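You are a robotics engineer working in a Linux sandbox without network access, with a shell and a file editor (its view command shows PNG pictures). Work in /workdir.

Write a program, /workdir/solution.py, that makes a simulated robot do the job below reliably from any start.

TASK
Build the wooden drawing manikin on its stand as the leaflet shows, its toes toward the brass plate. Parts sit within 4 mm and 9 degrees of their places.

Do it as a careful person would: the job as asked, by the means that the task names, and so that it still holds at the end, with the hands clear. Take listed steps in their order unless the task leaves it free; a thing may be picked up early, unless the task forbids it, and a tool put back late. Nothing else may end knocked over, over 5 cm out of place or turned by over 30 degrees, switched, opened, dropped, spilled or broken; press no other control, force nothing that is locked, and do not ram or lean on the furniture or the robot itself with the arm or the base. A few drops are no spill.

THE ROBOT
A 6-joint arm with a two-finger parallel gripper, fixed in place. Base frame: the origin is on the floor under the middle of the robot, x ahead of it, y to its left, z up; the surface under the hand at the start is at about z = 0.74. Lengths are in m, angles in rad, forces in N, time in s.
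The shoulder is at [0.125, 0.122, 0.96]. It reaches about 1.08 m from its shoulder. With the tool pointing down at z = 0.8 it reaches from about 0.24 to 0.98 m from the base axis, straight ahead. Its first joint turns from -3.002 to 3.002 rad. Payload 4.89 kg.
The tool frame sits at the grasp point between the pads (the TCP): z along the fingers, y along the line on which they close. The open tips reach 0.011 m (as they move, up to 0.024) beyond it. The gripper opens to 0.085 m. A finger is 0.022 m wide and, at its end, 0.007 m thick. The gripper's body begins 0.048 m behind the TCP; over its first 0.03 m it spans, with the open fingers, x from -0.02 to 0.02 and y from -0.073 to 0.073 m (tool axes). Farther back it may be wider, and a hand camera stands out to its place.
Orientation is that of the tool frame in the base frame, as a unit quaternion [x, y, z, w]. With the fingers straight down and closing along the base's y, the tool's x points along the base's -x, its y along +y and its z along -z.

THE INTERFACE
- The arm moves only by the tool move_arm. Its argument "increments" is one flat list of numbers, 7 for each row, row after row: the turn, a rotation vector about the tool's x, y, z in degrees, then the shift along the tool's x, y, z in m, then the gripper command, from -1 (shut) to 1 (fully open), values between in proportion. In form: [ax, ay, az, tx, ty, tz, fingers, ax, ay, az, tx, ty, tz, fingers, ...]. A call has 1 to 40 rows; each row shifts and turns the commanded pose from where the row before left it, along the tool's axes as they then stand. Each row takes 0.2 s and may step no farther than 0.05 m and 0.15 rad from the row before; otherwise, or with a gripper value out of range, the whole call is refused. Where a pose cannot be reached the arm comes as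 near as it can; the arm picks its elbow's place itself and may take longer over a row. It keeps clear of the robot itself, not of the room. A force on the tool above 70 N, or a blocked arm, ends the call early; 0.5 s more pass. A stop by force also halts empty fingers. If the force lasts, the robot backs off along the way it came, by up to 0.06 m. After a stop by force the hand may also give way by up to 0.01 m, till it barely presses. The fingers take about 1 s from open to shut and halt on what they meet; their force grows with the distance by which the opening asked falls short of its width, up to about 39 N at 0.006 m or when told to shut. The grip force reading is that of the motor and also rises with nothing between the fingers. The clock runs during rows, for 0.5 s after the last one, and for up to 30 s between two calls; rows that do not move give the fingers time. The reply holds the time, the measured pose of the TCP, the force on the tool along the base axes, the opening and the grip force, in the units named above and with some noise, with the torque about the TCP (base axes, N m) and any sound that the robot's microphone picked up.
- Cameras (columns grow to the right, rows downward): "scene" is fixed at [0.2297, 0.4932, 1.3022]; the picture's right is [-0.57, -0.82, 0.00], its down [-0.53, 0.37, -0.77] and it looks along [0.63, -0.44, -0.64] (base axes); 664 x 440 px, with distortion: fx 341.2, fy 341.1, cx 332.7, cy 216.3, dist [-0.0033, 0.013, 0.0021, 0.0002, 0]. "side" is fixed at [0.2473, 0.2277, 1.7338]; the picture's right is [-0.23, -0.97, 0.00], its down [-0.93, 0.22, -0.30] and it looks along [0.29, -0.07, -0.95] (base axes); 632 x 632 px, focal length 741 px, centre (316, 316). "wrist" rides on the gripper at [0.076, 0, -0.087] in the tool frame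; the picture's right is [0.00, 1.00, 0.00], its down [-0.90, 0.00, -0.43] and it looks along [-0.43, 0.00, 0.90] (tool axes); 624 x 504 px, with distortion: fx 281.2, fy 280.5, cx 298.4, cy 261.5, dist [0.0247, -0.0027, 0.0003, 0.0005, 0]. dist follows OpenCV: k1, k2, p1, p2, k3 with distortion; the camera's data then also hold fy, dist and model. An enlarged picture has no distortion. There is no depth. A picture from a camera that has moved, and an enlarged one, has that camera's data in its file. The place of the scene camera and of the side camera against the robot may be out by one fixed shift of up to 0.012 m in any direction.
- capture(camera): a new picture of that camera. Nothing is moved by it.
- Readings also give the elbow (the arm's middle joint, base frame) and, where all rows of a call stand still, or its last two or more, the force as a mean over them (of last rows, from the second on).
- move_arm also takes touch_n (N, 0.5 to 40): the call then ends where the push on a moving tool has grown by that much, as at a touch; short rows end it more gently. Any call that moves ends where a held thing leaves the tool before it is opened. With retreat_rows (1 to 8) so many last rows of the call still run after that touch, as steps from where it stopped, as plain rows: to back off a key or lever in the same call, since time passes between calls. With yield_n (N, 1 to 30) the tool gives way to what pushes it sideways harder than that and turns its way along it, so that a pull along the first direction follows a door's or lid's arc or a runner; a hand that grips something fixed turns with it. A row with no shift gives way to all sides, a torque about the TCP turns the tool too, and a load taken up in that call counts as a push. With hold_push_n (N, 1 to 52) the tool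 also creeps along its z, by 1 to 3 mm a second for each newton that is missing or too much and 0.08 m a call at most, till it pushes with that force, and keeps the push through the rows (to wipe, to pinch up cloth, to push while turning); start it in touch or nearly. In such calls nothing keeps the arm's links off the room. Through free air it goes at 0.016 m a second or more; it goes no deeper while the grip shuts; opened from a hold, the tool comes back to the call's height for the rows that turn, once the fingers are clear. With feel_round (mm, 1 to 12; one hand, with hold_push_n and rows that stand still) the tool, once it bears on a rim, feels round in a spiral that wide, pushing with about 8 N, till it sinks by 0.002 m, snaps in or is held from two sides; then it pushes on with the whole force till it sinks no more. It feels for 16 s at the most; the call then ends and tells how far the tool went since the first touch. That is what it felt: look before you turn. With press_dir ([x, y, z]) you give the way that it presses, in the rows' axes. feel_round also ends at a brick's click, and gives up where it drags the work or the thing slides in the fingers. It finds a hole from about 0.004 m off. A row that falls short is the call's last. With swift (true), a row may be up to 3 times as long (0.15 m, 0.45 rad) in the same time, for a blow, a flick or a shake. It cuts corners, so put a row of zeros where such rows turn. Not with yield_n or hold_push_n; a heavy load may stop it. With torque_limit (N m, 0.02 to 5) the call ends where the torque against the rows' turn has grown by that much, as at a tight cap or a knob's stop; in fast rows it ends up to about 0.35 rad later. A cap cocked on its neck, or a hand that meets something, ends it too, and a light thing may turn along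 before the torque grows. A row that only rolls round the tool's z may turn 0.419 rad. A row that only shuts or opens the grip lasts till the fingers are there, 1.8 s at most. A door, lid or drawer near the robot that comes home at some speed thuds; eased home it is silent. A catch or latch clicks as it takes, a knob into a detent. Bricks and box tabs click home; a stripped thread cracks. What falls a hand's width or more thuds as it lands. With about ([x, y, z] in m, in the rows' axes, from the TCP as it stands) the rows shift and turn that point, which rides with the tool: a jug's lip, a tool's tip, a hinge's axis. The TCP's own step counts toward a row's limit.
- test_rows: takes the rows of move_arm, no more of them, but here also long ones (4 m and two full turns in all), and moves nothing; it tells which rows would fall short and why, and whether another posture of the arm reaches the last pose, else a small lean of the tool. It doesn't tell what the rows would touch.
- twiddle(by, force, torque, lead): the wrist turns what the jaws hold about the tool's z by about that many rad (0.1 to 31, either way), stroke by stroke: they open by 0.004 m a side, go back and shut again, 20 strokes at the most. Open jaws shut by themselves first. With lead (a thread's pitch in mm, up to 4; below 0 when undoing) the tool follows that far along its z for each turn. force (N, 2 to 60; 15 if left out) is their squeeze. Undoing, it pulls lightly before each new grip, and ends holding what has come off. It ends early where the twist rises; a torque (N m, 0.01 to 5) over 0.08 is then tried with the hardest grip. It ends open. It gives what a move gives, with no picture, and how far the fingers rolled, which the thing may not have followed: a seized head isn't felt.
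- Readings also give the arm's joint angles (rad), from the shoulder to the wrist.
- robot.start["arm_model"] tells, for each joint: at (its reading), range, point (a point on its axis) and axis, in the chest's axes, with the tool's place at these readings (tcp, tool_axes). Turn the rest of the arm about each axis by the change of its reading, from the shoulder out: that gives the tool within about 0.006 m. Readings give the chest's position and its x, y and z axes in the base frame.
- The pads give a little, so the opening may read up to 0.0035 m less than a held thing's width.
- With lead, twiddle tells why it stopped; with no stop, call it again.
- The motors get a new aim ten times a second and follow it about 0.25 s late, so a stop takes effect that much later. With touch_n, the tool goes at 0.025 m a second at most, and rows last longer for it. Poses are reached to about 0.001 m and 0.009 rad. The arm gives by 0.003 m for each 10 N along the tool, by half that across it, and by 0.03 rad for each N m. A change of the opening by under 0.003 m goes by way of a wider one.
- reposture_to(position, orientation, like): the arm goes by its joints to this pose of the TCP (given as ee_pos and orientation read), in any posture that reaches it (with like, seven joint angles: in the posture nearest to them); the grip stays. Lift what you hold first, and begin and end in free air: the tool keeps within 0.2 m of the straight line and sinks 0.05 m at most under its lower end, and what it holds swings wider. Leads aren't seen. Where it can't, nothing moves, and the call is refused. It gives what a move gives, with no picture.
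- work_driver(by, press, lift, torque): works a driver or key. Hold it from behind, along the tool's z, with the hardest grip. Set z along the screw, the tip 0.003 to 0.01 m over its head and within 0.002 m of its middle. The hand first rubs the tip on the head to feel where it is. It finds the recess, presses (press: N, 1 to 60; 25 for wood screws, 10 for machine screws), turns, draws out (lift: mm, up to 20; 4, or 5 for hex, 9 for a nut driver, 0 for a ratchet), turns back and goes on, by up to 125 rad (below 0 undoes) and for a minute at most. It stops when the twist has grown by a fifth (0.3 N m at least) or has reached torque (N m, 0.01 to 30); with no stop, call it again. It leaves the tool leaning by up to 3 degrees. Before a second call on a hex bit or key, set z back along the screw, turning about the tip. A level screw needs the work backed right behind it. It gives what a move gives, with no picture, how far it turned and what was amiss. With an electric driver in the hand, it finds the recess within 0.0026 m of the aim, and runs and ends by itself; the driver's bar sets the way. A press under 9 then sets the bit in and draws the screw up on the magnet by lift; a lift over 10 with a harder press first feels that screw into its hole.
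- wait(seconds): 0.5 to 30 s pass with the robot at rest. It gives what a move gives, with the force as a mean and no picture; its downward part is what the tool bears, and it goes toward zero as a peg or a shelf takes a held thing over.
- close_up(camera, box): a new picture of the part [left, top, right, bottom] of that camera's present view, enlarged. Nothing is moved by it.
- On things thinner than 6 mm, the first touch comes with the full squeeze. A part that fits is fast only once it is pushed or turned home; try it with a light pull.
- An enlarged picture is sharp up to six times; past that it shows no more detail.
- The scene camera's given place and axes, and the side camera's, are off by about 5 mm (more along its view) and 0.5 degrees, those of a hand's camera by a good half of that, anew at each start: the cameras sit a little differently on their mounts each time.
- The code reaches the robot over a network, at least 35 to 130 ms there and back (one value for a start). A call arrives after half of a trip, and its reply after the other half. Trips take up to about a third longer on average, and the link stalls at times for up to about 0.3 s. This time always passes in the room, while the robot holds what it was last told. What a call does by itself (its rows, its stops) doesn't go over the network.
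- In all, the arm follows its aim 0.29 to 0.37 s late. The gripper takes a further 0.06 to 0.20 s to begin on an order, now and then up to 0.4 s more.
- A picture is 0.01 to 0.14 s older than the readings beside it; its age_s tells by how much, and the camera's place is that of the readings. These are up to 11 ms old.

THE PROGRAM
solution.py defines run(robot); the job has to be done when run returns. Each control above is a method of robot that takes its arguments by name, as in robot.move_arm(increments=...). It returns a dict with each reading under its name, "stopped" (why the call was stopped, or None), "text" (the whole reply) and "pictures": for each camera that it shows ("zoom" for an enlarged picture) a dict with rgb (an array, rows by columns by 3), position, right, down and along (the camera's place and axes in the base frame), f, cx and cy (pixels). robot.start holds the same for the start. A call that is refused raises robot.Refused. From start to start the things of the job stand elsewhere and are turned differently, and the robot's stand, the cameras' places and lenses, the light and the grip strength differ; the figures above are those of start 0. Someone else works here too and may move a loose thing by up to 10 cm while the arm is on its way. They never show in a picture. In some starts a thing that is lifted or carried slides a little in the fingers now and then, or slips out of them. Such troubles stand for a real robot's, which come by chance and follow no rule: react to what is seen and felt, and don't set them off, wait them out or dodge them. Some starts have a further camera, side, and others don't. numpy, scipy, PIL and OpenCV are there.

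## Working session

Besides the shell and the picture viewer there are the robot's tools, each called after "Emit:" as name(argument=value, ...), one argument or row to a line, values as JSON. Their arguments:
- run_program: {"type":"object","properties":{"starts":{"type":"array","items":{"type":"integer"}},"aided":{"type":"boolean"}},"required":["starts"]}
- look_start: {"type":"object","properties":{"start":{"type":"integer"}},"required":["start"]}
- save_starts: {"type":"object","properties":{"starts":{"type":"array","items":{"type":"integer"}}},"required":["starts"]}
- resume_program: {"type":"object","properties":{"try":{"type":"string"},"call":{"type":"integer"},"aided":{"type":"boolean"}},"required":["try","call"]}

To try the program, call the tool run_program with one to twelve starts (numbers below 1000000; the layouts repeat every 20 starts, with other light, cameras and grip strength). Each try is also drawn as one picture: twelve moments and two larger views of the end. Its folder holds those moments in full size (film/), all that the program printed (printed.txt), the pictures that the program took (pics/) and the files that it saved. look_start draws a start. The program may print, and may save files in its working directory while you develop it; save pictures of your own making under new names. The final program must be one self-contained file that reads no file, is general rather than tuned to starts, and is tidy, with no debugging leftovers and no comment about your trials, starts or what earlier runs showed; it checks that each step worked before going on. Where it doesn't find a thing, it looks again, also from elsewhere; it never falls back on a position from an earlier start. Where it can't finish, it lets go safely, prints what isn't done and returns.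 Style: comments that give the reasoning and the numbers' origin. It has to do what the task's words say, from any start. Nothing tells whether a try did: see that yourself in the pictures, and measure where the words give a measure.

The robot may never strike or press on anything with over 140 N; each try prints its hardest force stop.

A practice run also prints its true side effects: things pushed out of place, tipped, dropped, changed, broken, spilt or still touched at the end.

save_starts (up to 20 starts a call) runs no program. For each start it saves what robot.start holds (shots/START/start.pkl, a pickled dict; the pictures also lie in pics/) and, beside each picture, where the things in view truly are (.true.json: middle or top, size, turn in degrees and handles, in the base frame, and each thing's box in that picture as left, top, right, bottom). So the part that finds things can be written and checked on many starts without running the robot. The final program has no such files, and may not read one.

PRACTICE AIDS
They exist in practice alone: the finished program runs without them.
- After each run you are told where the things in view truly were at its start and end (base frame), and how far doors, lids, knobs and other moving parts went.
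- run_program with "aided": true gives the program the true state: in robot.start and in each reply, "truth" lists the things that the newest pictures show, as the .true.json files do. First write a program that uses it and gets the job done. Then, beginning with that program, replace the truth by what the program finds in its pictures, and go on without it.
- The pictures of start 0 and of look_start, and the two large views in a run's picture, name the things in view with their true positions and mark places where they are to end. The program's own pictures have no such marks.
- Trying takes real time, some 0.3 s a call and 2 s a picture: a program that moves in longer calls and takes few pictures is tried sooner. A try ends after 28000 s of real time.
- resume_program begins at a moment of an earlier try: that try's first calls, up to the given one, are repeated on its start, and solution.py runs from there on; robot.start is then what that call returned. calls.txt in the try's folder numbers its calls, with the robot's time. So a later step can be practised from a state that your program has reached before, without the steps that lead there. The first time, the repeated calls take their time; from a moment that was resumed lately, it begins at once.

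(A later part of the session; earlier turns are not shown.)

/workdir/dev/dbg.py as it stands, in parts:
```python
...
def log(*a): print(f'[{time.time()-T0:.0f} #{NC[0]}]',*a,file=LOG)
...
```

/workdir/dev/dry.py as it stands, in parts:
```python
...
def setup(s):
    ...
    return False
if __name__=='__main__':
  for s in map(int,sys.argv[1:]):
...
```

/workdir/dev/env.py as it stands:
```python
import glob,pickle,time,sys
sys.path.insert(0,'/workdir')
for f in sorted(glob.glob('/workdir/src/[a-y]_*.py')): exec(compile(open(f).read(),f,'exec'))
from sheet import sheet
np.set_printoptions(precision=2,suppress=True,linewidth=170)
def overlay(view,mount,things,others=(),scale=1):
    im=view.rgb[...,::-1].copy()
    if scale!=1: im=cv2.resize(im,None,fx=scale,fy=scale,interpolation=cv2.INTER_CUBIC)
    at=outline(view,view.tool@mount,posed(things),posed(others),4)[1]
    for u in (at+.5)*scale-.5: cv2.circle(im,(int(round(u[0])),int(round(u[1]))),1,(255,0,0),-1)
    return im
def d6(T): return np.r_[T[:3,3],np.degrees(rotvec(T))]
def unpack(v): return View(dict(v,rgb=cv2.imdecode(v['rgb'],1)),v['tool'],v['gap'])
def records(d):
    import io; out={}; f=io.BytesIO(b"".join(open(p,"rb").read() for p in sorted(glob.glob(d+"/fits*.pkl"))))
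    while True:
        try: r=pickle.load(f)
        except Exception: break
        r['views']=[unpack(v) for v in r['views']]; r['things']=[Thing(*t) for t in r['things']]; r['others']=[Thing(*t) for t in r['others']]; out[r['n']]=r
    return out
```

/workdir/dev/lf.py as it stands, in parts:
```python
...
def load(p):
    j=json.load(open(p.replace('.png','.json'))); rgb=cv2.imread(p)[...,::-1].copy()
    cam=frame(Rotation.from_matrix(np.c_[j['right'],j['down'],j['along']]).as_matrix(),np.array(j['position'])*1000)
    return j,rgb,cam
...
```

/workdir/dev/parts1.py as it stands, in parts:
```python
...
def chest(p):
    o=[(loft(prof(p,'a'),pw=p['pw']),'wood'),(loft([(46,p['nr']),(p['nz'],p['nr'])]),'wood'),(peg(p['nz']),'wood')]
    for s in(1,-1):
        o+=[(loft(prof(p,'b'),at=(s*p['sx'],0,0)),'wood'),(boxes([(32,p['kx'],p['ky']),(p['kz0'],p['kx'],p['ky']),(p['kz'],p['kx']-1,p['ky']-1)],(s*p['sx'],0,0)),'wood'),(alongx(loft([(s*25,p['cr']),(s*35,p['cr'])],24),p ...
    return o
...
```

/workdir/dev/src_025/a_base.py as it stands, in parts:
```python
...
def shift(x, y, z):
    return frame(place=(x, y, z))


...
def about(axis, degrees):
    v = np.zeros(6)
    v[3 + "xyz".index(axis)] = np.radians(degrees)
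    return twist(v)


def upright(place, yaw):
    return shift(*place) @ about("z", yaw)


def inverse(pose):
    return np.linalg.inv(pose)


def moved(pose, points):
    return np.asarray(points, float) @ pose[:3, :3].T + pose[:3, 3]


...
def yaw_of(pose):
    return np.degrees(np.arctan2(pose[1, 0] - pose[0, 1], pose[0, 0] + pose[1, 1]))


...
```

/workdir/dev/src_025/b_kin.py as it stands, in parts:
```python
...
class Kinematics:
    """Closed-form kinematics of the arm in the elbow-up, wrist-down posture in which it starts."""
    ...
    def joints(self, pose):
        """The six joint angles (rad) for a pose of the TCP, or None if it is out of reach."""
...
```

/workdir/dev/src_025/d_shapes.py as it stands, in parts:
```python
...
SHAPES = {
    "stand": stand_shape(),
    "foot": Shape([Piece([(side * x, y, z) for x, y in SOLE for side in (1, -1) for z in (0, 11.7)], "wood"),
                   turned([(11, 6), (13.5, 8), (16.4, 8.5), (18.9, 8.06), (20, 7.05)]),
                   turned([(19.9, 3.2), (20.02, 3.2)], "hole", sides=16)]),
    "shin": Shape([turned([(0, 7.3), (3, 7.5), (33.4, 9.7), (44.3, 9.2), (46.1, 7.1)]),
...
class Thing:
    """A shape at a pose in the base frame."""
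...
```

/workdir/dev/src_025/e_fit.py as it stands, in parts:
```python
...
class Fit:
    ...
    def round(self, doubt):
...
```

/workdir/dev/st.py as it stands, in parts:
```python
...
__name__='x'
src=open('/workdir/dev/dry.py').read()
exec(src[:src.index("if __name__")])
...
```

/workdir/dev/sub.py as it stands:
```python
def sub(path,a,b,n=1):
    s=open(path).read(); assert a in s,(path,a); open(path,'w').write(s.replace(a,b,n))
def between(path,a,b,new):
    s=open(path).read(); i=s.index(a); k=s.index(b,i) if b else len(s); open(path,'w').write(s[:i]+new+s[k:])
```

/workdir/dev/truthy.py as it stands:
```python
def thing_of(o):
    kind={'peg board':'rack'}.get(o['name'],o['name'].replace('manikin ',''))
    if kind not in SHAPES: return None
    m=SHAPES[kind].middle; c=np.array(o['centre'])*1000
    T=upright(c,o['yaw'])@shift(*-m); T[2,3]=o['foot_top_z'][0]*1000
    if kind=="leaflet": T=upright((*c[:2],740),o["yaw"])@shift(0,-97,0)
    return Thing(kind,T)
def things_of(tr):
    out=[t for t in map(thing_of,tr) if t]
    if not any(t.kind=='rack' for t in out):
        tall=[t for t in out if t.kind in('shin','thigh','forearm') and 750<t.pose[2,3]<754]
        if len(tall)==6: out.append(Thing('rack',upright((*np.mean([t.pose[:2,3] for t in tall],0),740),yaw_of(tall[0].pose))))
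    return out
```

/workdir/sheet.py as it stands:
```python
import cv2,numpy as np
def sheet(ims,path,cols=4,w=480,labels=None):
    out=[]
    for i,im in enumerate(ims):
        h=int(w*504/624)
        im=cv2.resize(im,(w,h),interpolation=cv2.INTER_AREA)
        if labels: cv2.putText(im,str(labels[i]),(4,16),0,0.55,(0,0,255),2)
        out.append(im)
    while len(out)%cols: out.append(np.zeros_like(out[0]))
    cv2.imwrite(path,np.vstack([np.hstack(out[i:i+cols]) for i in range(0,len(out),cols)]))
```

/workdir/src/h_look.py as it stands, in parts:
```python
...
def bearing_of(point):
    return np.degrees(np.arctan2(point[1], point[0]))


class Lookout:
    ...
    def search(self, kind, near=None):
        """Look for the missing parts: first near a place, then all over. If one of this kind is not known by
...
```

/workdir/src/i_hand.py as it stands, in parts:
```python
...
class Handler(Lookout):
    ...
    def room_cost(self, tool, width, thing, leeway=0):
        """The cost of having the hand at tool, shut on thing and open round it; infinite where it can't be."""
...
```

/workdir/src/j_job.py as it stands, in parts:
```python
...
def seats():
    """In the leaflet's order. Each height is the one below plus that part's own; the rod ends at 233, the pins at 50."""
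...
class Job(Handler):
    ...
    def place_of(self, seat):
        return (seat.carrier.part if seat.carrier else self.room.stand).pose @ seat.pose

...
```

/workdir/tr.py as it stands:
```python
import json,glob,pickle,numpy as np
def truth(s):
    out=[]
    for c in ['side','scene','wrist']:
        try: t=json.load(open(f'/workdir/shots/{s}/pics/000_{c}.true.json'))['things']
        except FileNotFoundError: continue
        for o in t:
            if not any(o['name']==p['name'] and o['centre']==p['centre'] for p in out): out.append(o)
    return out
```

View /workdir/runs/026_start226/film.png

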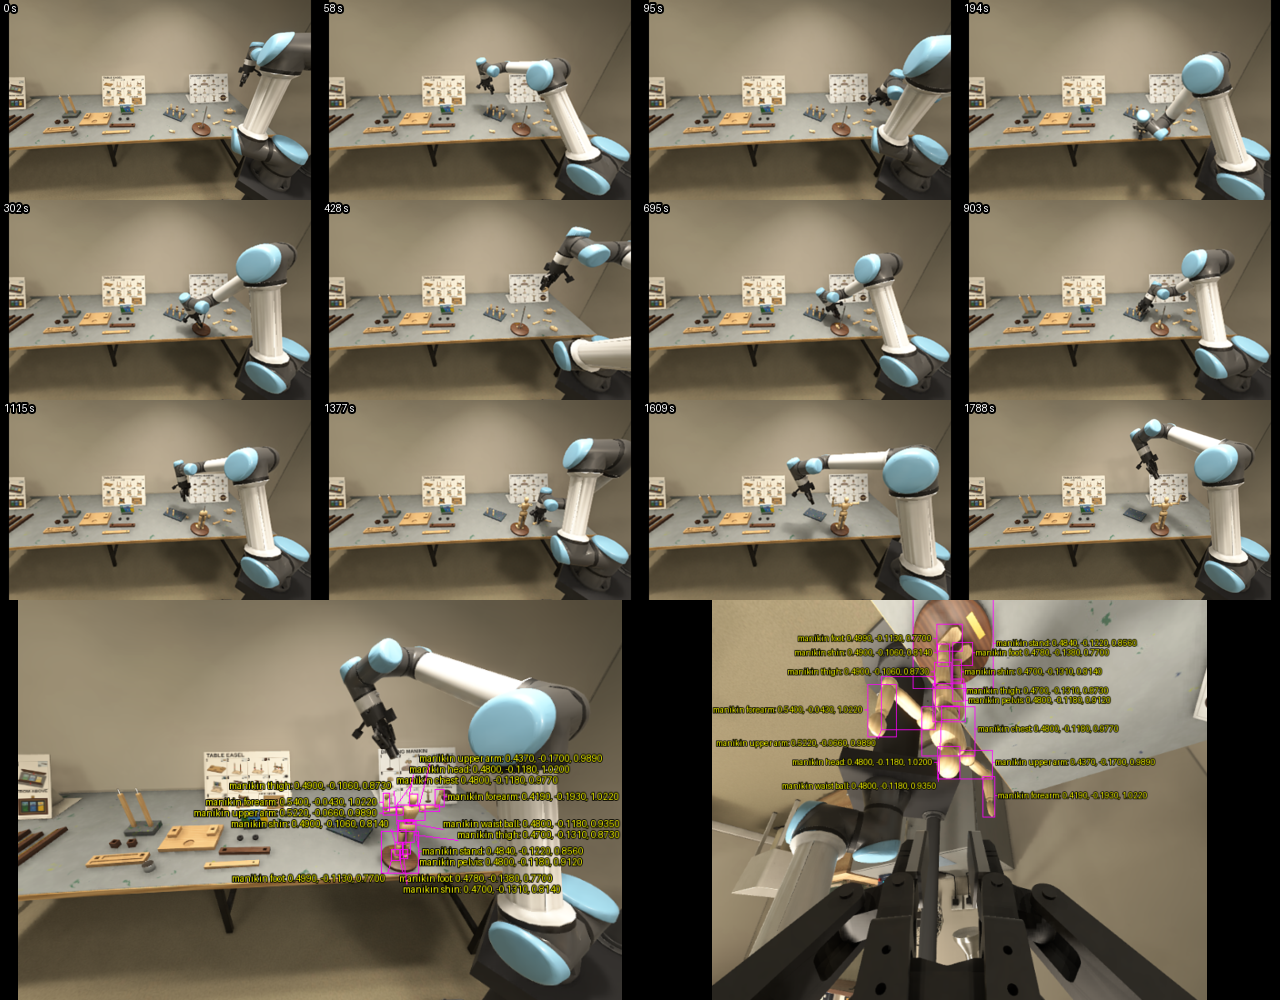

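```bash
cd /workdir; grep -l "leant\|blocked" runs/0*/log.txt | tr '\n' ' '; echo; grep -h -o "the [a-z ]* leant on [a-z ]*" runs/0*/log.txt | sort | uniq -c; cat > dev/links.py <<'E'
exec(open('/workdir/dev/env.py').read())
import io
P={'fore':[],'wrist':[],'hand':[]}
for d in sorted(glob.glob('/workdir/runs/02[0-6]_start*'))+sorted(glob.glob('/workdir/runs/01[3-9]_start*')):
    try: S=pickle.load(open(d+'/states.pkl','rb')); kin=Kinematics(S[0]['start'])
    except Exception as e: continue
    if d.endswith('026_start226'): continue
    f=io.BytesIO(b"".join(open(p,"rb").read() for p in sorted(glob.glob(d+"/fits*.pkl")))); built=None
    while True:
        try: r=pickle.load(f)
        except Exception: break
        if r['who'] in('stand_has_moved','measure_stand'): built=np.vstack([moved(p,SHAPES[k].cloud[::2]) for k,p in r['things']])
        if built is None or r['who'] not in('slide','stand_has_moved'): continue
        q=kin.joints(r['views'][-1]['tool'])
        if q is None: continue
        tu=kin.chest@about('z',np.degrees(q[0])); up=tu@about('y',np.degrees(q[1])); fore=up@shift(0,0,kin.upper)@about('y',np.degrees(q[2]))
        wrist=fore@shift(0,kin.offset,kin.fore)@about('y',-np.degrees(q[3]))
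        for n,T in(('fore',fore@shift(0,7,kin.fore)),('wrist',wrist)):
            p=moved(inverse(T),built); i=np.argmin(np.linalg.norm(p,axis=1)); P[n].append((np.linalg.norm(p[i]),d[-12:],np.round(p[i])))
        p=moved(inverse(fore@shift(0,7,kin.fore)),built); p=p[p[:,2]<0]
        if len(p): i=np.argmin(np.hypot(p[:,0],p[:,1])); P['hand'].append((np.hypot(*p[i,:2]),d[-12:],np.round(p[i])))
for n in P:
    print(n,len(P[n])); seen=set()
    for a in sorted(P[n],key=lambda a:a[0])[:40]:
        if a[1] not in seen and len(seen)<8: seen.add(a[1]); print('  ',round(a[0]),*a[1:])
E
python3 dev/links.py
```

```text
runs/019_start100/log.txt runs/019_start105/log.txt runs/026_start223/log.txt runs/026_start226/log.txt 
     18 the forearm leant on something
fore 3382
   66 025_start236 [ 63. -19.  -8.]
   66 019_start114 [ 52. -39.  -9.]
   68 019_start105 [-3. -8. 67.]
   71 025_start234 [-51. -21.  44.]
   74 019_start116 [46. 12. 57.]
   75 026_start237 [ 60. -39. -22.]
   75 026_start223 [-17. -20.  71.]
   77 019_start119 [-17. -10.  74.]
wrist 3382
   74 s/018_start3 [-25.  69.  -6.]
   75 023_start218 [ -6. -11. -74.]
   77 026_start228 [ -1.  58. -50.]
   78 021_start208 [ -2.  58. -52.]
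   78 023_start207 [-16. -29. -71.]
   79 019_start119 [ -1.   1. -79.]
   80 019_start114 [  8.   9. -80.]
   82 026_start223 [ 19.  61. -51.]
hand 947
   65 019_start114 [ 52. -39.  -9.]
   65 025_start236 [ 63. -19.  -8.]
   71 026_start237 [ 60. -39. -22.]
   83 019_start116 [ 48. -68. -71.]
   84 /018_start16 [ 14. -83. -36.]
   90 026_start221 [ 79.  42. -43.]
   97 /018_start17 [ 94. -23. -46.]
   104 023_start215 [ 59. -85. -40.]
```

```bash
cd /workdir; for r in 019_start100 019_start105 026_start223; do echo $r; grep -n -m3 -B4 "leant\|blocked" runs/$r/log.txt | cut -c1-190 | head -14; done
```

```text
019_start100
187-[1065 #425] ===== shin
188-[1077 #425] take shin [551. 360. 786.] lean 0 cost 14 w 19.6 pitch 30 com [ 6. -0. 15.]
189-[1091 #428] fit83 stand_has_moved stand [0. 0. 0. 0. 0. 0.] match 0.00 0
190-[1092 #429]        fingers reach take gap 28.8 F [0.3, 0.5, -0.3] z 0.9992  
191:[1094 #430]   ! <genexpr> follow fl gap 28.8 F [-0.5, 0.1, 0.4] z 0.8628  {'the forearm leant on something, up to 29 N': ''}
019_start105
136-[577 #281] fit53 stand_has_moved stand [-0.9  -0.48 -0.    0.    0.    0.84] match 0.80 220
137-[580 #282]        feel [ 0.38  0.05 33.55] F [-0.27  0.11 -0.2 ]  
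138-[588 #283]        feel [0.13 0.13 4.46] F [ 0.68 -0.47  0.  ] TOUCH 
139-[590 #284]        rest [0.13 0.13 4.56] F [ 0.67 -0.17 -0.02]  
140:[594 #285]        feel [ 0.39 -0.54  0.73] F [ 2.4  -2.62  4.81] TOUCH {'the forearm leant on something, up to 12 N': ''}
141-[596 #286] fit54 held foot gap 46.8 T [0.2 0.  0.2]
142-[596 #286] insert -> True calls 5 [ 0.39 -0.54  0.73]
143:[598 #287]   ! fingers let_go place gap 56.4 F [0.4, 0.3, -0.6] z 0.7901  {'the forearm leant on something, up to 8 N': ''}
144:[600 #288]   ! <genexpr> follow fl gap 56.4 F [0.2, 0.2, -0.4] z 0.8263  {'the forearm leant on something, up to 7 N': ''}
026_start223
534-[2325 #883] fit216 stand_has_moved stand [-0.01 -0.09 -0.01  0.    0.   -0.33] match 0.88 290
535-[2326 #884]        fingers reach come_over gap 23.8 F [0.0, -0.4, -0.5] z 1.0941  
536-[2330 #886] fit217 stand_has_moved stand [ 0.02 -0.62 -0.01  0.    0.    0.24] match 0.84 268
537-[2332 #887] fit218 come_over forearm [ 0.09  0.22 -0.02  0.    0.    0.08] match 0.71 193 T [0.1 0.  0.1] yaw 0.6
538:[2365 #889]   ! <genexpr> follow fl gap 23.8 F [-0.3, 0.4, -0.5] z 0.7717  {'the forearm leant on something, up to 9 N': ''}
```

```bash
cd /workdir; cat > dev/links2.py <<'E'
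exec(open('/workdir/dev/env.py').read())
import io
def recs(d):
    f=io.BytesIO(b"".join(open(p,"rb").read() for p in sorted(glob.glob(d+"/fits*.pkl"))))
    while True:
        try: yield pickle.load(f)
        except Exception: break
def show(run,n,dz=0,tool=None):
    d='/workdir/runs/'+run; S=pickle.load(open(d+'/states.pkl','rb')); kin=Kinematics(S[0]['start'])
    for r in recs(d):
        if r['who'] in('stand_has_moved','measure_stand'): built=np.vstack([moved(p,SHAPES[k].cloud) for k,p in r['things']]); oth=r['others']
        if r['n']==n: break
    T=shift(0,0,dz)@r['views'][-1]['tool']; q=kin.joints(T)
    tu=kin.chest@about('z',np.degrees(q[0])); up=tu@about('y',np.degrees(q[1])); fore=up@shift(0,0,kin.upper)@about('y',np.degrees(q[2]))@shift(0,7,kin.fore)
    w=fore@about('y',-np.degrees(q[3]))
    p=moved(inverse(fore),built); i=np.argmin(np.linalg.norm(p,axis=1)); print(run,n,'z',round(T[2,3],1),'q',q,'fore',p[i],'wrist1',moved(inverse(w),built[i]),round(np.linalg.norm(p[i]),1))
    for k,P in oth:
        if k=='leaflet': c=moved(inverse(fore)@P,SHAPES[k].cloud); print('    leaflet',c[np.argmin(np.linalg.norm(c,axis=1))])
show('019_start105',54); show('026_start226',41); show('026_start226',38,-17); show('026_start223',218); show('026_start223',218,-83);show('026_start223',219); show('019_start100',83,-136)
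E
python3 dev/links2.py; sed -n 539,543p runs/026_start223/log.txt | cut -c1-150;  sed -n 531,533p runs/026_start223/log.txt | cut -c1-150; sed -n 192,195p runs/019_start100/log.txt | cut -c1-150
```

```text
019_start105 54 z 790.3 q [-0.49  0.71  1.62  2.2   2.08  1.84] fore [-7.59 -6.67 65.94] wrist1 [ 57.74  -6.67 -32.75] 66.7
    leaflet [ -82.58 -130.33  353.78]
026_start226 41 z 806.5 q [-0.3   0.4   2.11  2.29  2.08  2.01] fore [12.45 -5.36 66.97] wrist1 [ 42.36  -5.36 -53.35] 68.3
    leaflet [-163.53 -207.28  424.42]
026_start226 38 z 804.0 q [-0.3   0.41  2.11  2.29  2.08  2.01] fore [10.13 -4.34 65.91] wrist1 [ 42.73  -4.34 -51.19] 66.8
    leaflet [-168.57 -205.43  422.47]
026_start223 218 z 850.2 q [-0.73  0.31  2.21  2.84  1.75 -0.33] fore [-17.13 -20.05  70.52] wrist1 [ 37.14 -20.05 -62.35] 75.3
    leaflet [-197.62  -19.97  436.85]
026_start223 218 z 767.2 q [-0.73  0.53  2.24  3.09  1.75 -0.33] fore [-53.89 -18.49   4.41] wrist1 [ 54.05 -18.49  -1.5 ] 57.1
    leaflet [-276.55  -16.22  339.29]
026_start223 219 z 1096.4 q [-1.33  0.04  1.74  1.97  1.25 -1.83] fore [254.64 253.58  82.81] wrist1 [ -22.65  253.58 -266.81] 368.8
    leaflet [206.35 277.24 509.18]
019_start100 83 z 863.3 q [0.55 0.51 1.96 2.96 1.75 0.33] fore [ 2.78  4.27 66.01] wrist1 [  9.49   4.27 -65.38] 66.2
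    leaflet [ -51.74 -223.26  293.9 ]
[2378 #890]        fingers take _ gap 13.2 F [0.9, 0.3, 0.2] z 0.7718  
[2397 #892] SET DOWN [ 412. -477.  748.] 94 1
[2677 #895] fit219 held forearm gap 13.2 T [-0.2 -0.8 -0.1] yaw 1.0
[2679 #896] fit220 stand_has_moved stand [-0.78 -0.43  0.    0.    0.    1.46] match 0.85 324
[2688 #898] fit221 held forearm gap 13.2 T [-0.6 -0.6  0.4] yaw 1.4
[2280 #880] fit215 follow_play upper arm [-0.19  0.   -0.01 -0.01 -0.   -0.09] match 0.92 127 T [ 0.1 -0.3 -0.2] yaw -0.1
[2280 #880] arms chest [-0.2 -0.1] -0.2 upper arm [41.3 -0.2] -0.2 upper arm [-41.8   0.1] -0.1
[2310 #880] take forearm [ 483. -297.  746.] lean 94 cost 116 w 14.9 pitch 80 com [19. -0. 22.]
[1096 #431] fit84 stand_has_moved stand [ 0.15  0.    0.    0.    0.   -1.56] match 0.97 100
[1097 #432] fit85 take shin [ 0.47  0.03 -0.    0.    0.   -0.38] match 0.95 191 T [-0.6 -0.5  0. ]
[1101 #435]        fingers take _ gap 19.3 F [-0.4, -0.6, 0.0] z 0.7992  
[1117 #440] fit86 held shin gap 19.3 T [-0.4  0.1  0.7]
```

```bash
cd /workdir; python3 - <<'E'
exec(open('/workdir/dev/sub.py').read())
B='/workdir/src/b_kin.py'
between(B,'        # The tubes and joint housings','        return hand @','''        # The joint housings of a UR5e: 58 mm in radius up to the elbow, 42 mm in the wrist, where they also stand
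        # out crosswise. The forearm takes up as much room as its thicker end, up to 68 mm beyond the wrist's axis.
        links = [(upper, (0, self.offset, 0), (0, self.offset, self.upper), 58),
                 (fore, (0, -10, 0), (0, self.offset + 20, 0), 58),
                 (fore, (0, 7, 0), (0, 7, self.fore + 10), 58),
                 (fore, (0, 0, self.fore), (0, self.offset, self.fore), 50),
                 (wrist, (-15, 0, 0), (self.wrist, 0, 0), 50),
                 (hand, (0, 0, -25), (0, 0, 70), 42)]
''')
E
cat > dev/feas.py <<'E'
import sys
args=sys.argv[1:]
__name__='x'
src=open('/workdir/dev/dry.py').read()
exec(src[:src.index("if __name__")])
cache={}; _g=grips
def grips(thing,end):
    if thing.kind not in cache: cache[thing.kind]=sorted(_g(Thing(thing.kind,np.eye(4)),np.eye(4)),key=lambda g:g.cost)
    return cache[thing.kind]
j=setup(0); room=j.room; room.leaflet=None
def best(kind,goal):
    b=np.inf
    for g in grips(Thing(kind,np.eye(4)),None):
        if g.cost>=b: break
        b=min(b,g.cost+j.room_cost(goal@g.tool,g.width,None))
    return b
for r in map(int,args):
    for k,kind in ((0,'foot'),(2,'shin'),(4,'thigh')):
        row=[]
        for yaw in range(0,360,15):
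            room.stand.pose=upright(np.r_[room.kin.chest[:2,3],740]+(r*.9,-r*.436,0),yaw)
            room.things=[room.stand]+[Thing(s.kind,j.place_of(s)) for s in j.seats[:k]]
            a,b=j.seats[k:k+2]; c=[]
            for s,o in((a,b),(b,a)):
                c1=best(kind,j.place_of(s)); room.things.append(Thing(kind,j.place_of(s))); c2=best(kind,j.place_of(o)); room.things.pop(); c.append(max(c1,c2))
            row.append(min(c))
        print(r,kind,' '.join('%3.0f'%x for x in row),flush=True)
E
python3 - <<'E'
exec(open('/workdir/dev/env.py').read())
from tr import truth
out=[]
for s in range(20):
    st=[o for o in truth(s) if o['name'].endswith('manikin stand')][0] if isinstance(truth(s),list) else [o for n,o in truth(s).items() if 'manikin stand' in n][0]
    k=Kinematics(pickle.load(open(f'/workdir/shots/{s}/start.pkl','rb'))); out.append(round(np.linalg.norm(np.array(st['centre'][:2])*1000-k.chest[:2,3])))
print(out)
E
(python3 dev/feas.py 360 420 480 > /tmp/fA & python3 dev/feas.py 540 620 > /tmp/fB; wait); cat /tmp/fA /tmp/fB
```

```text
[469, 535, 622, 510, 455, 624, 436, 526, 587, 346, 584, 600, 568, 610, 516, 586, 544, 502, 601, 682]
360 foot 137 142  86 138  49  31  45  64 inf inf 142 140 137 142 126 138  31  39  59 141 inf inf 142 140
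360 shin  84  81  61  39  39  39  57  76 inf inf inf  87  84  81  61  39  39  39  57  76 inf inf inf  87
360 thigh  68  54  34  29  29  29  34  53  68  68  68  68  68  54  34  29  29  29  34  53  68  68  68  68
420 foot  63  47 118 134  52  31  31  35  49  63 inf 140 136  57 126 134  31  31  31  45  59 137 inf 140
420 shin  70  54  39  39  39  39  39  45  60  73  79  79  70  54  39  39  39  39  39  45  60  73  79  79
420 thigh  46  30  29  29  29  29  29  29  40  52  58  56  46  30  29  29  29  29  29  29  40  52  58  56
480 foot  31  45 126 134  52  31  31  34  38  48  48  40  36  52 126 134  31  31  31  34  38  46  40  38
480 shin  40  39  39  39  39  39  39  42  46  63  63  45  40  39  39  39  39  39  39  42  46  63  63  45
480 thigh  29  29  29  29  29  29  29  29  29  29  29  29  29  29  29  29  29  29  29  29  29  29  29  29
540 foot  31  45 126 134  51  31  31  33  37  48  48  36  33  55 126 134  31  31  31  33  37  46  46  35
540 shin  40  39  39  39  39  39  39  41  45  63  63  44  40  39  39  39  39  39  39  41  45  63  63  44
540 thigh  29  29  29  29  29  29  29  29  29  29  29  29  29  29  29  29  29  29  29  29  29  29  29  29
620 foot  31  63 134 134  45  31  31  33  37  48  48  37  33  88 134 134  31  31  31  32  36  46  46  35
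620 shin  40  39  39  39  39  39  39  40  44  63  63  44  40  39  39  39  39  39  39  40  44  63  63  44
620 thigh  29  29  29  29  29  29  29  29  29  29  29  29  29  29  29  29  29  29  29  29  29  29  29  29
```

```bash
cd /workdir; python3 - <<'E'
import glob,re,numpy as np
for f in sorted(glob.glob('/workdir/runs/0[12]*_start*/log.txt')):
    p=[];k=[];kind=None
    for l in open(f):
        if '=====' in l and 'inspect' not in l: kind=l.split('===== ')[1].strip()
        m=re.search(r'\] stand \[(.*?)\] (\S+)',l)
        if m: p.append([*map(float,m[1].split()[:2]),float(m[2])]); k.append(kind)
    p=np.array(p)
    for a,b,kk in zip(p,p[1:],k[1:]):
        if np.hypot(*(a-b)[:2])>20: print(f[14:26],kk,np.round(a),np.round(b-a))
E
python3 - <<'E'
exec(open('/workdir/dev/env.py').read()); exec(open('/workdir/dev/truthy.py').read())
from tr import truth
for s in (9,6,4,0):
    st=[t for t in things_of(truth(s)) if t.kind=='stand'][0]; k=Kinematics(pickle.load(open(f'/workdir/shots/{s}/start.pkl','rb')))
    d=st.pose[:2,3]-k.chest[:2,3]; print(s,round(np.linalg.norm(d)),'yaw in table',round((yaw_of(st.pose)-bearing_of(d)-25.8)%360))
E
```

```text
019_start100 foot [497. 170. -88.] [19. 36.  9.]
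019_start100 foot [516. 205. -79.] [-7. 35. 21.]
019_start100 foot [509. 241. -58.] [-36.  21.  18.]
019_start114 foot [ 528. -217.    9.] [-39. -11.  21.]
9 341 yaw in table 105
6 430 yaw in table 42
4 455 yaw in table 331
0 475 yaw in table 225
```

```bash
cd /workdir; awk '/FORCED DROP shin/{f=1} f' runs/026_start221/log.txt | grep -v "stand_has_moved\| held \|fingers" | head -52 | cut -c1-170
```

```text
[553 #205] FORCED DROP shin [ 870. -357.  860.] in stand [-217.  319.  120.] gap 0.0
[553 #205] TROUBLE in step : forced drop
[553 #205] UNLOAD gap 0.0 [ 852. -353.  910.]
[554 #206] FORGET shin [ 851. -355.  895.]
[554 #206] ===== inspect
[554 #206] MEASURE STAND
[592 #229] fit38 turn_stand stand [ -1.47  -5.16   0.     0.     0.   -38.56] match 0.88 worst 0.81 667 of [0.87 0.87 0.88 0.58 0.58 0.6  0.58 0.6  0.65 0.66 0.65 0.65]
[593 #229] fit39 measure_stand stand [0.05 0.06 0.01 0.   0.   0.01] match 0.81 worst 0.70 3103 T [-0.1  0.4 -0.3] [ 0.  0. -0. -0. -0. -0.]
[593 #229] stand [ 480.15 -331.44  856.31] -127.7 table 739.81
[614 #237] fit40 examine foot [-0.28  0.2  -4.34 -0.36 -1.31  0.76] match 0.89 worst 0.86 200 T [ 0.   0.3 -0.6] of [0.89 0.88 0.89 0.34 0.38 0.19 0.2  0.19 0.3  0.88 0.8
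[614 #237] home foot [-0.3  0.2  0.6 -0.4 -1.1  0.8]
[615 #237] fit41 examine foot [-0.   -0.11  0.51 -0.58  1.48 -0.69] match 0.88 worst 0.79 193 T [ 0.1 -0.2 -0.4] of [0.88 0.87 0.87 0.28 0.35 0.19 0.16 0.2  0.27 0.88 0.5
[615 #237] home foot [-0.  -0.1  0.5 -0.6  1.5 -0.7]
[615 #237] inspected
[615 #237] ===== shin
[615 #237] scan [ 851. -355.] 0 missing 1
[629 #247] fit42 identify shin [ 0.76 -1.07  0.27 -1.04  0.09 -2.64] match 0.93 worst 0.86 138 T [ 1.   0.5 -0.8] of [0.93 0.5 ]
[629 #247] identify [ 817. -352.] 0.94 -> shin [ 817.  -353.5  761.8] -142 lean 87
[629 #247] identify [1083. -210.] 0.94 -> none
[634 #247] take shin [ 733. -337.  786.] lean 0 cost 13 w 19.6 pitch 30 com [ 6. -0. 15.]
[644 #251] fit43 come_over shin [-0.68 -0.28 -0.01  0.    0.    1.42] match 0.97 177 T [ 0.5 -0.1  0.2]
[676 #264]        feel [ 0.12  0.56 12.59] F [-0.05  0.01 -0.04]  
[679 #265]        feel [ 0.26 -0.08  8.  ] F [-0.53 -0.79 -0.9 ] TOUCH 
[680 #266]        rest [0.27 0.24 8.4 ] F [-0.02 -0.4   0.15]  
[684 #267]        feel [ 0.31  0.02 -0.  ] F [ 0.06 -2.05  6.99] TOUCH 
[686 #268] insert -> True calls 5 [ 0.31  0.02 -0.  ]
[692 #271] fit49 check_seat shin [ 0.41 -0.27  0.02  0.27 -0.33  0.91] match 0.97 140 T [0.1 0.9 0.2]
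[692 #271] home shin [ 0.4 -0.3  0.   0.3 -0.3  0.9]
[692 #271] ===== shin
[700 #271] take shin [ 817. -353.  762.] lean 87 cost 86 w 19.6 pitch 80 com [-19.   0.  24.]
[712 #276] fit50 come_over shin [ 0.24  0.22 -0.    0.    0.    0.15] match 0.97 152 T [ 0.8  0.3 -0.8]
[724 #281] SET DOWN [ 617. -343.  747.] 86 1
[724 #281] UNLOAD gap 19.7 [ 802. -341.  798.]
[728 #282] SET DOWN [ 638. -339.  749.] 87 72
[916 #282] TROUBLE in set_down : there is no clear way
[955 #283]   ! <genexpr> follow fl gap 19.7 F [0.8, -0.2, 1.1] z 0.7815 TOUCH 
[958 #285] FORGET shin [ 817. -354.  762.]
[958 #285] ===== shin
[958 #285] scan [ 817. -354.] 0 missing 1
[965 #290] fit51 scan rack [-0.39  0.54  0.    0.    0.   -0.03] match 1.00 worst 1.00 212 T?
[973 #295] fit52 identify shin [ 0.43 -1.16 -0.19 -0.44 -1.01 -2.37] match 0.96 worst 0.92 125 T [-0.2 -0.2 -0.3] of [0.96 0.53]
[973 #295] identify [ 817. -352.] 0.97 -> shin [ 817.2 -353.8  761.3] -143 lean 87
[973 #295] identify [1101. -214.] 0.97 -> none
[1033 #295] take thigh [ 759. -402.  787.] lean 0 cost 0 w 24.7 pitch 0 com [ 0. -0.  9.]
[1054 #299] fit53 come_over thigh [-0.37  0.08 -0.01  0.    0.   -1.25] match 0.92 284 T [ 0.2 -0.5  0.2]
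[1064 #304] SET DOWN [ 594. -519.  740.] 0 1
[1084 #312]   ! <genexpr> follow fl gap 23.4 F [-0.6, 0.8, 0.2] z 0.7807 TOUCH 
[1087 #314] FORGET thigh [ 593. -518.  775.]
[1087 #314] ===== shin
[1087 #314] scan [ 593. -518.] 0 missing 1
[1098 #323] fit58 identify thigh [ 0.45  0.08  0.02  0.    0.   -3.73] match 0.96 worst 0.92 176 T [-0.2 -0.1  0.2]
[1098 #323] identify [ 594. -520.] 0.91 -> thigh [ 593.2 -518.9  774.8] -4 lean 0
```

```bash
cd /workdir; awk '/#323\] identify \[/{f=1} f' runs/026_start221/log.txt | grep -E "take |SET DOWN|TROUBLE|UNLOAD|=====|FORCED|SHOVE|refused" | grep -v "^.*\] *\(! \)\?fingers" | cut -c1-130 | head -70
```

```text
[1103 #323] take shin [ 817. -354.  761.] lean 87 cost 75 w 19.6 pitch 90 com [19.  0. 21.]
[1121 #332] SET DOWN [ 713. -546.  747.] 86 1
[1132 #332] TROUBLE in set_down : the shin has slid too far in the fingers
[1132 #332] UNLOAD gap 19.6 [ 804. -344.  799.]
[1144 #333] SET DOWN [ 617. -280.  747.] 86 72
[1223 #333] TROUBLE in set_down : there is no clear way
[1223 #333] SET DOWN [ 638. -339.  748.] 87 72
[1306 #333] TROUBLE in set_down : there is no clear way
[1349 #336] ===== shin
[1371 #348] take shin [ 817. -354.  761.] lean 87 cost 42 w 19.6 pitch 80 com [-11.  -0.  23.]
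[1393 #358] SET DOWN [ 617. -343.  747.] 86 1
[1406 #358] TROUBLE in set_down : the shin has slid too far in the fingers
[1406 #358] UNLOAD gap 19.6 [ 806. -348.  798.]
[1423 #359] SET DOWN [ 617. -280.  747.] 86 72
[1531 #359] TROUBLE in set_down : there is no clear way
[1532 #359] SET DOWN [ 638. -339.  748.] 87 72
[1646 #359] TROUBLE in set_down : there is no clear way
[1688 #362] ===== shin
[1707 #374] take shin [ 818. -354.  761.] lean 87 cost 77 w 19.6 pitch 90 com [19.  0. 21.]
[1724 #383] SET DOWN [ 590. -328.  747.] 86 1
[1732 #383] TROUBLE in set_down : the shin has slid too far in the fingers
[1732 #383] UNLOAD gap 19.6 [ 803. -345.  798.]
[1745 #384] SET DOWN [ 617. -280.  747.] 86 72
[1821 #384] TROUBLE in set_down : there is no clear way
[1822 #384] SET DOWN [ 638. -339.  748.] 87 72
[1898 #384] TROUBLE in set_down : there is no clear way
[1936 #387] ===== shin
[1960 #397] take shin [ 817. -354.  762.] lean 87 cost 76 w 19.6 pitch 90 com [-19.  -0.  21.]
[1978 #406] SET DOWN [ 601. -339.  747.] 86 1
[1987 #406] TROUBLE in set_down : the shin has slid too far in the fingers
[1987 #406] UNLOAD gap 19.8 [ 803. -344.  798.]
[2001 #407] SET DOWN [ 617. -280.  747.] 86 72
[2089 #407] TROUBLE in set_down : there is no clear way
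[2090 #407] SET DOWN [ 638. -339.  748.] 87 72
[2178 #407] TROUBLE in set_down : there is no clear way
[2221 #410] ===== shin
[2239 #421] take shin [ 817. -355.  762.] lean 87 cost 43 w 19.6 pitch 80 com [11. -0. 23.]
[2258 #431] SET DOWN [ 498. -596.  747.] 86 1
[2268 #431] TROUBLE in set_down : the shin has slid too far in the fingers
[2268 #431] UNLOAD gap 19.5 [ 807. -349.  799.]
[2284 #432] SET DOWN [ 617. -280.  747.] 86 72
[2391 #432] TROUBLE in set_down : there is no clear way
[2391 #432] SET DOWN [ 638. -339.  748.] 87 72
[2532 #432] TROUBLE in set_down : there is no clear way
[2575 #435] ===== shin
[2602 #447] take shin [ 818. -355.  762.] lean 87 cost 86 w 19.6 pitch 80 com [-19.   0.  24.]
[2620 #456] SET DOWN [ 601. -284.  747.] 86 1
[2631 #456] TROUBLE in set_down : the shin has slid too far in the fingers
[2631 #456] UNLOAD gap 19.5 [ 802. -341.  798.]
[2647 #457] SET DOWN [ 617. -280.  747.] 86 72
[2764 #457] TROUBLE in set_down : the shin has slid too far in the fingers
[2765 #457] SET DOWN [ 638. -339.  748.] 87 72
[2837 #457] TROUBLE in set_down : the shin has slid too far in the fingers
[2879 #460] ===== shin
[2923 #471] take forearm [ 845. -292.  784.] lean 0 cost 0 w 14.9 pitch 0 com [0. 0. 1.]
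[2951 #480] SET DOWN [ 496. -604.  740.] 0 1
[2990 #488] ===== shin
[3010 #500] take shin [ 818. -354.  761.] lean 87 cost 33 w 19.6 pitch 80 com [19. -0. 21.]
[3027 #509] SET DOWN [ 450. -643.  747.] 86 1
[3085 #518] ===== shin
[3108 #534] take shin [ 433. -673.  749.] lean 88 cost 31 w 19.6 pitch 45 com [ 5. -0. 29.]
[3126 #543] SET DOWN [ 627. -327.  740.] 0 1
[3159 #556] ===== shin
[3176 #566] take shin [ 628. -328.  774.] lean 0 cost 13 w 19.6 pitch 30 com [ 6. -0. 15.]
[3226 #591] ===== thigh
[3233 #591] take thigh [ 593. -519.  775.] lean 0 cost 13 w 24.7 pitch 30 com [2. 0. 9.]
[3293 #616] ===== thigh
[3295 #616] take thigh [ 815. -379.  787.] lean 0 cost 13 w 24.7 pitch 30 com [ 2. -0.  9.]
[3349 #641] ===== pelvis
[3349 #641] take pelvis [ 651. -441.  754.] lean 0 cost 6 w 32.2 pitch 20 com [ 1.  0. 17.]
```

```bash
cd /workdir; awk '/FORCED DROP head/{f=1} f' runs/026_start221/log.txt | grep -E "take |SET DOWN|TROUBLE|UNLOAD|=====|FORCED|SHOVE|refused|identify \[" | grep -v "^.*\] *\(! \)\?fingers" | cut -c1-150 | head -24; echo; tac runs/026_start228/log.txt | awk '{print} /FORCED DROP/{exit}' | tac | grep -E "take |SET DOWN|TROUBLE|UNLOAD|=====|FORCED|SHOVE|refused|identify \[|SLID|held|!" | grep -v "^.*\] *\(! \)\?fingers" | cut -c1-230 | head -34
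```

```text
[3802 #809] FORCED DROP head [ 405. -474.  820.] in stand [159.  22.  80.] gap 0.0
[3802 #809] TROUBLE in step : forced drop
[3802 #809] UNLOAD gap 0.0 [ 405. -474.  904.]
[3802 #810] TROUBLE in unload : the head slipped out of the fingers
[3802 #810] ===== inspect
[3864 #839] ===== head
[3876 #848] identify [ 387. -415.] 0.95 -> head [ 387.7 -414.4  753.7] 101 lean 90
[3887 #848] take head [ 388. -414.  754.] lean 90 cost 2 w 28.6 pitch 90 com [-1. -0. 14.]
[3912 #860] SET DOWN [ 601. -356.  760.] 104 1
[3940 #870] ===== head
[3952 #879] identify [ 616. -362.] 0.95 -> head [ 617.1 -363.4  753.8] 59 lean 90
[3961 #879] take head [ 617. -363.  754.] lean 90 cost 29 w 28.6 pitch 50 com [-4. -0. 14.]
[3986 #891] SET DOWN [ 404. -436.  741.] 8 1
[4787 #1103] TROUBLE in set_down : there is no clear way
[4787 #1103] UNLOAD gap 26.8 [ 394. -437.  852.]
[4789 #1104] SET DOWN [ 491. -460.  740.] 0 72
[4817 #1114] ===== head
[4829 #1123] identify [ 582. -425.] 0.95 -> head [ 582.6 -425.2  759.8] 13 lean 0
[4831 #1123] TROUBLE in step : time

[2551 #969] FORCED DROP forearm [ 527. -195.  829.] in stand [-86.  71.  89.] gap 0.1
[2551 #969] TROUBLE in set_down : forced drop
[2551 #969] UNLOAD gap 0.1 [ 519. -178.  861.]
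[2552 #970] TROUBLE in unload : the forearm slipped out of the fingers
[2552 #970] ===== inspect
[2636 #1010] ===== forearm
[2647 #1016] identify [ 600. -202.] 0.92 -> forearm [ 603.9 -206.3  746.1] -13 lean 94
[2664 #1020] take forearm [ 604. -206.  746.] lean 94 cost 63 w 14.9 pitch 130 com [ 2. -0. 28.]
[2695 #1032] SET DOWN [ 452. -413.  749.] 94 1
[2875 #1036] fit234 SLID forearm gap 14.5 T [-0.5 -0.7 -0.6] yaw 3.0 by [0.15 0.28 0.25] turn [-3.52  0.75 -1.64] T [-0.6 -0.9 -0.9] yaw 7.8
[2878 #1037] TROUBLE in set_down : the forearm has slid too far in the fingers
[2878 #1037] UNLOAD gap 14.5 [ 486. -384. 1091.]
[2880 #1038] SET DOWN [ 722. -262.  749.] 94 72
[2891 #1041] fit236 held forearm gap 14.5 T [-1.4 -0.1 -0.3] yaw 7.8
[2898 #1044] fit238 held forearm gap 14.5 T [-0.9 -0.4 -0.4] yaw 7.7
[2904 #1046]   ! <genexpr> follow fl gap 14.1 F [-0.8, -0.3, -0.5] z 0.7677 TOUCH 
[2907 #1048] ===== forearm
[2920 #1057] identify [ 427. -398.] 0.94 -> forearm [ 427.9 -400.1  746. ] -154 lean 94
[2937 #1061] take forearm [ 428. -400.  746.] lean 94 cost 118 w 14.9 pitch 45 com [16.  0. 16.]
[2959 #1070]   ! <genexpr> follow fl gap 23.8 F [-0.3, -0.1, -1.2] z 0.777  {'out of reach, approached as far as the arm can': "row 19 (row 19: the arm would meet the robot's body; short by 0.004 m and 0.0 ra"}
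[2959 #1070] TROUBLE in take : the arm did not arrive (out of reach, approached as far as the arm can)
[2959 #1070] ===== forearm
[2980 #1074] take forearm [ 427. -400.  746.] lean 94 cost 118 w 14.9 pitch 45 com [16.  0. 16.]
[2998 #1083]   ! <genexpr> follow fl gap 23.8 F [-0.3, 0.5, -0.2] z 0.7769  {'out of reach, approached as far as the arm can': "row 19 (row 19: the arm would meet the robot's body; short by 0.004 m and 0.0 ra"}
[2998 #1083] TROUBLE in take : the arm did not arrive (out of reach, approached as far as the arm can)
[2998 #1083] ===== forearm
[3018 #1087] take forearm [ 427. -400.  746.] lean 94 cost 118 w 14.9 pitch 45 com [16.  0. 16.]
[3037 #1096]   ! <genexpr> follow fl gap 23.8 F [0.1, -0.3, -0.9] z 0.7766  {'out of reach, approached as far as the arm can': "row 19 (row 19: the arm would meet the robot's body; short by 0.004 m and 0.0 ra"}
[3037 #1096] TROUBLE in take : the arm did not arrive (out of reach, approached as far as the arm can)
[3037 #1096] ===== forearm
[3058 #1100] take forearm [ 427. -400.  746.] lean 94 cost 118 w 14.9 pitch 45 com [16.  0. 16.]
[3079 #1109]   ! <genexpr> follow fl gap 23.8 F [-0.3, 0.1, 0.3] z 0.7774  {'out of reach, approached as far as the arm can': "row 19 (row 19: the arm would meet the robot's body; short by 0.004 m and 0.0 ra"}
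[3079 #1109] TROUBLE in take : the arm did not arrive (out of reach, approached as far as the arm can)
[3079 #1109] ===== forearm
```

```bash
cd /workdir; awk '/#891\] SET DOWN/{f=1} f' runs/026_start221/log.txt | grep -v turn_stand | head -16 | cut -c1-150; ls runs/026_start221 | grep "stand_has_moved" | tail -4
```

```text
[3986 #891] SET DOWN [ 404. -436.  741.] 8 1
[4001 #894] fit171 held head gap 26.8 T [ 1.2 -0.4  0.2]
[4004 #895] fit172 stand_has_moved stand [ 0.1   0.18  0.    0.    0.   -0.39] match 0.89 232
[4010 #897] fit173 held head gap 26.8 T [ 1.  -0.3 -0.6]
[4014 #898] fit174 stand_has_moved stand [ 5.81  4.55 -0.    0.    0.    1.19] match 0.81 148
[4014 #898] MEASURE STAND
[4099 #922] fit176 measure_stand stand [-0.01  0.    0.    0.    0.   -0.04] match 0.82 worst 0.68 3602 T [-0.1  0.3 -0.3] [ 0.  0. -0. -0. -0. -0.]
[4099 #922] stand [ 480.13 -331.33  856.33] -127.8 table 739.83
[4120 #925] fit177 held head gap 26.8 T [ 0.6  0.5 -0.7]
[4126 #926] fit178 stand_has_moved stand [ 0.58  1.37 -0.    0.    0.    0.03] match 0.85 168
[4145 #928] fit179 held head gap 26.8 T [ 0.7 -0.4  0. ]
[4153 #929] fit180 stand_has_moved stand [ 0.13 -0.1  -0.01  0.    0.   -0.31] match 0.92 229
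[4166 #931] fit181 held head gap 26.8 T [ 0.3 -0.3 -0.4]
[4174 #932] fit182 stand_has_moved stand [ 6.46  4.37 -0.    0.    0.    1.66] match 0.74 149
[4174 #932] MEASURE STAND
[4257 #956] fit184 measure_stand stand [0.01 0.   0.   0.   0.   0.03] match 0.85 worst 0.65 3611 T [-0.1  0.5 -0.3] [ 0.  0. -0. -0. -0. -0.]
ov_220_stand_has_moved_stand.jpg
ov_222_stand_has_moved_stand.jpg
ov_224_stand_has_moved_stand.jpg
ov_226_stand_has_moved_stand.jpg
```

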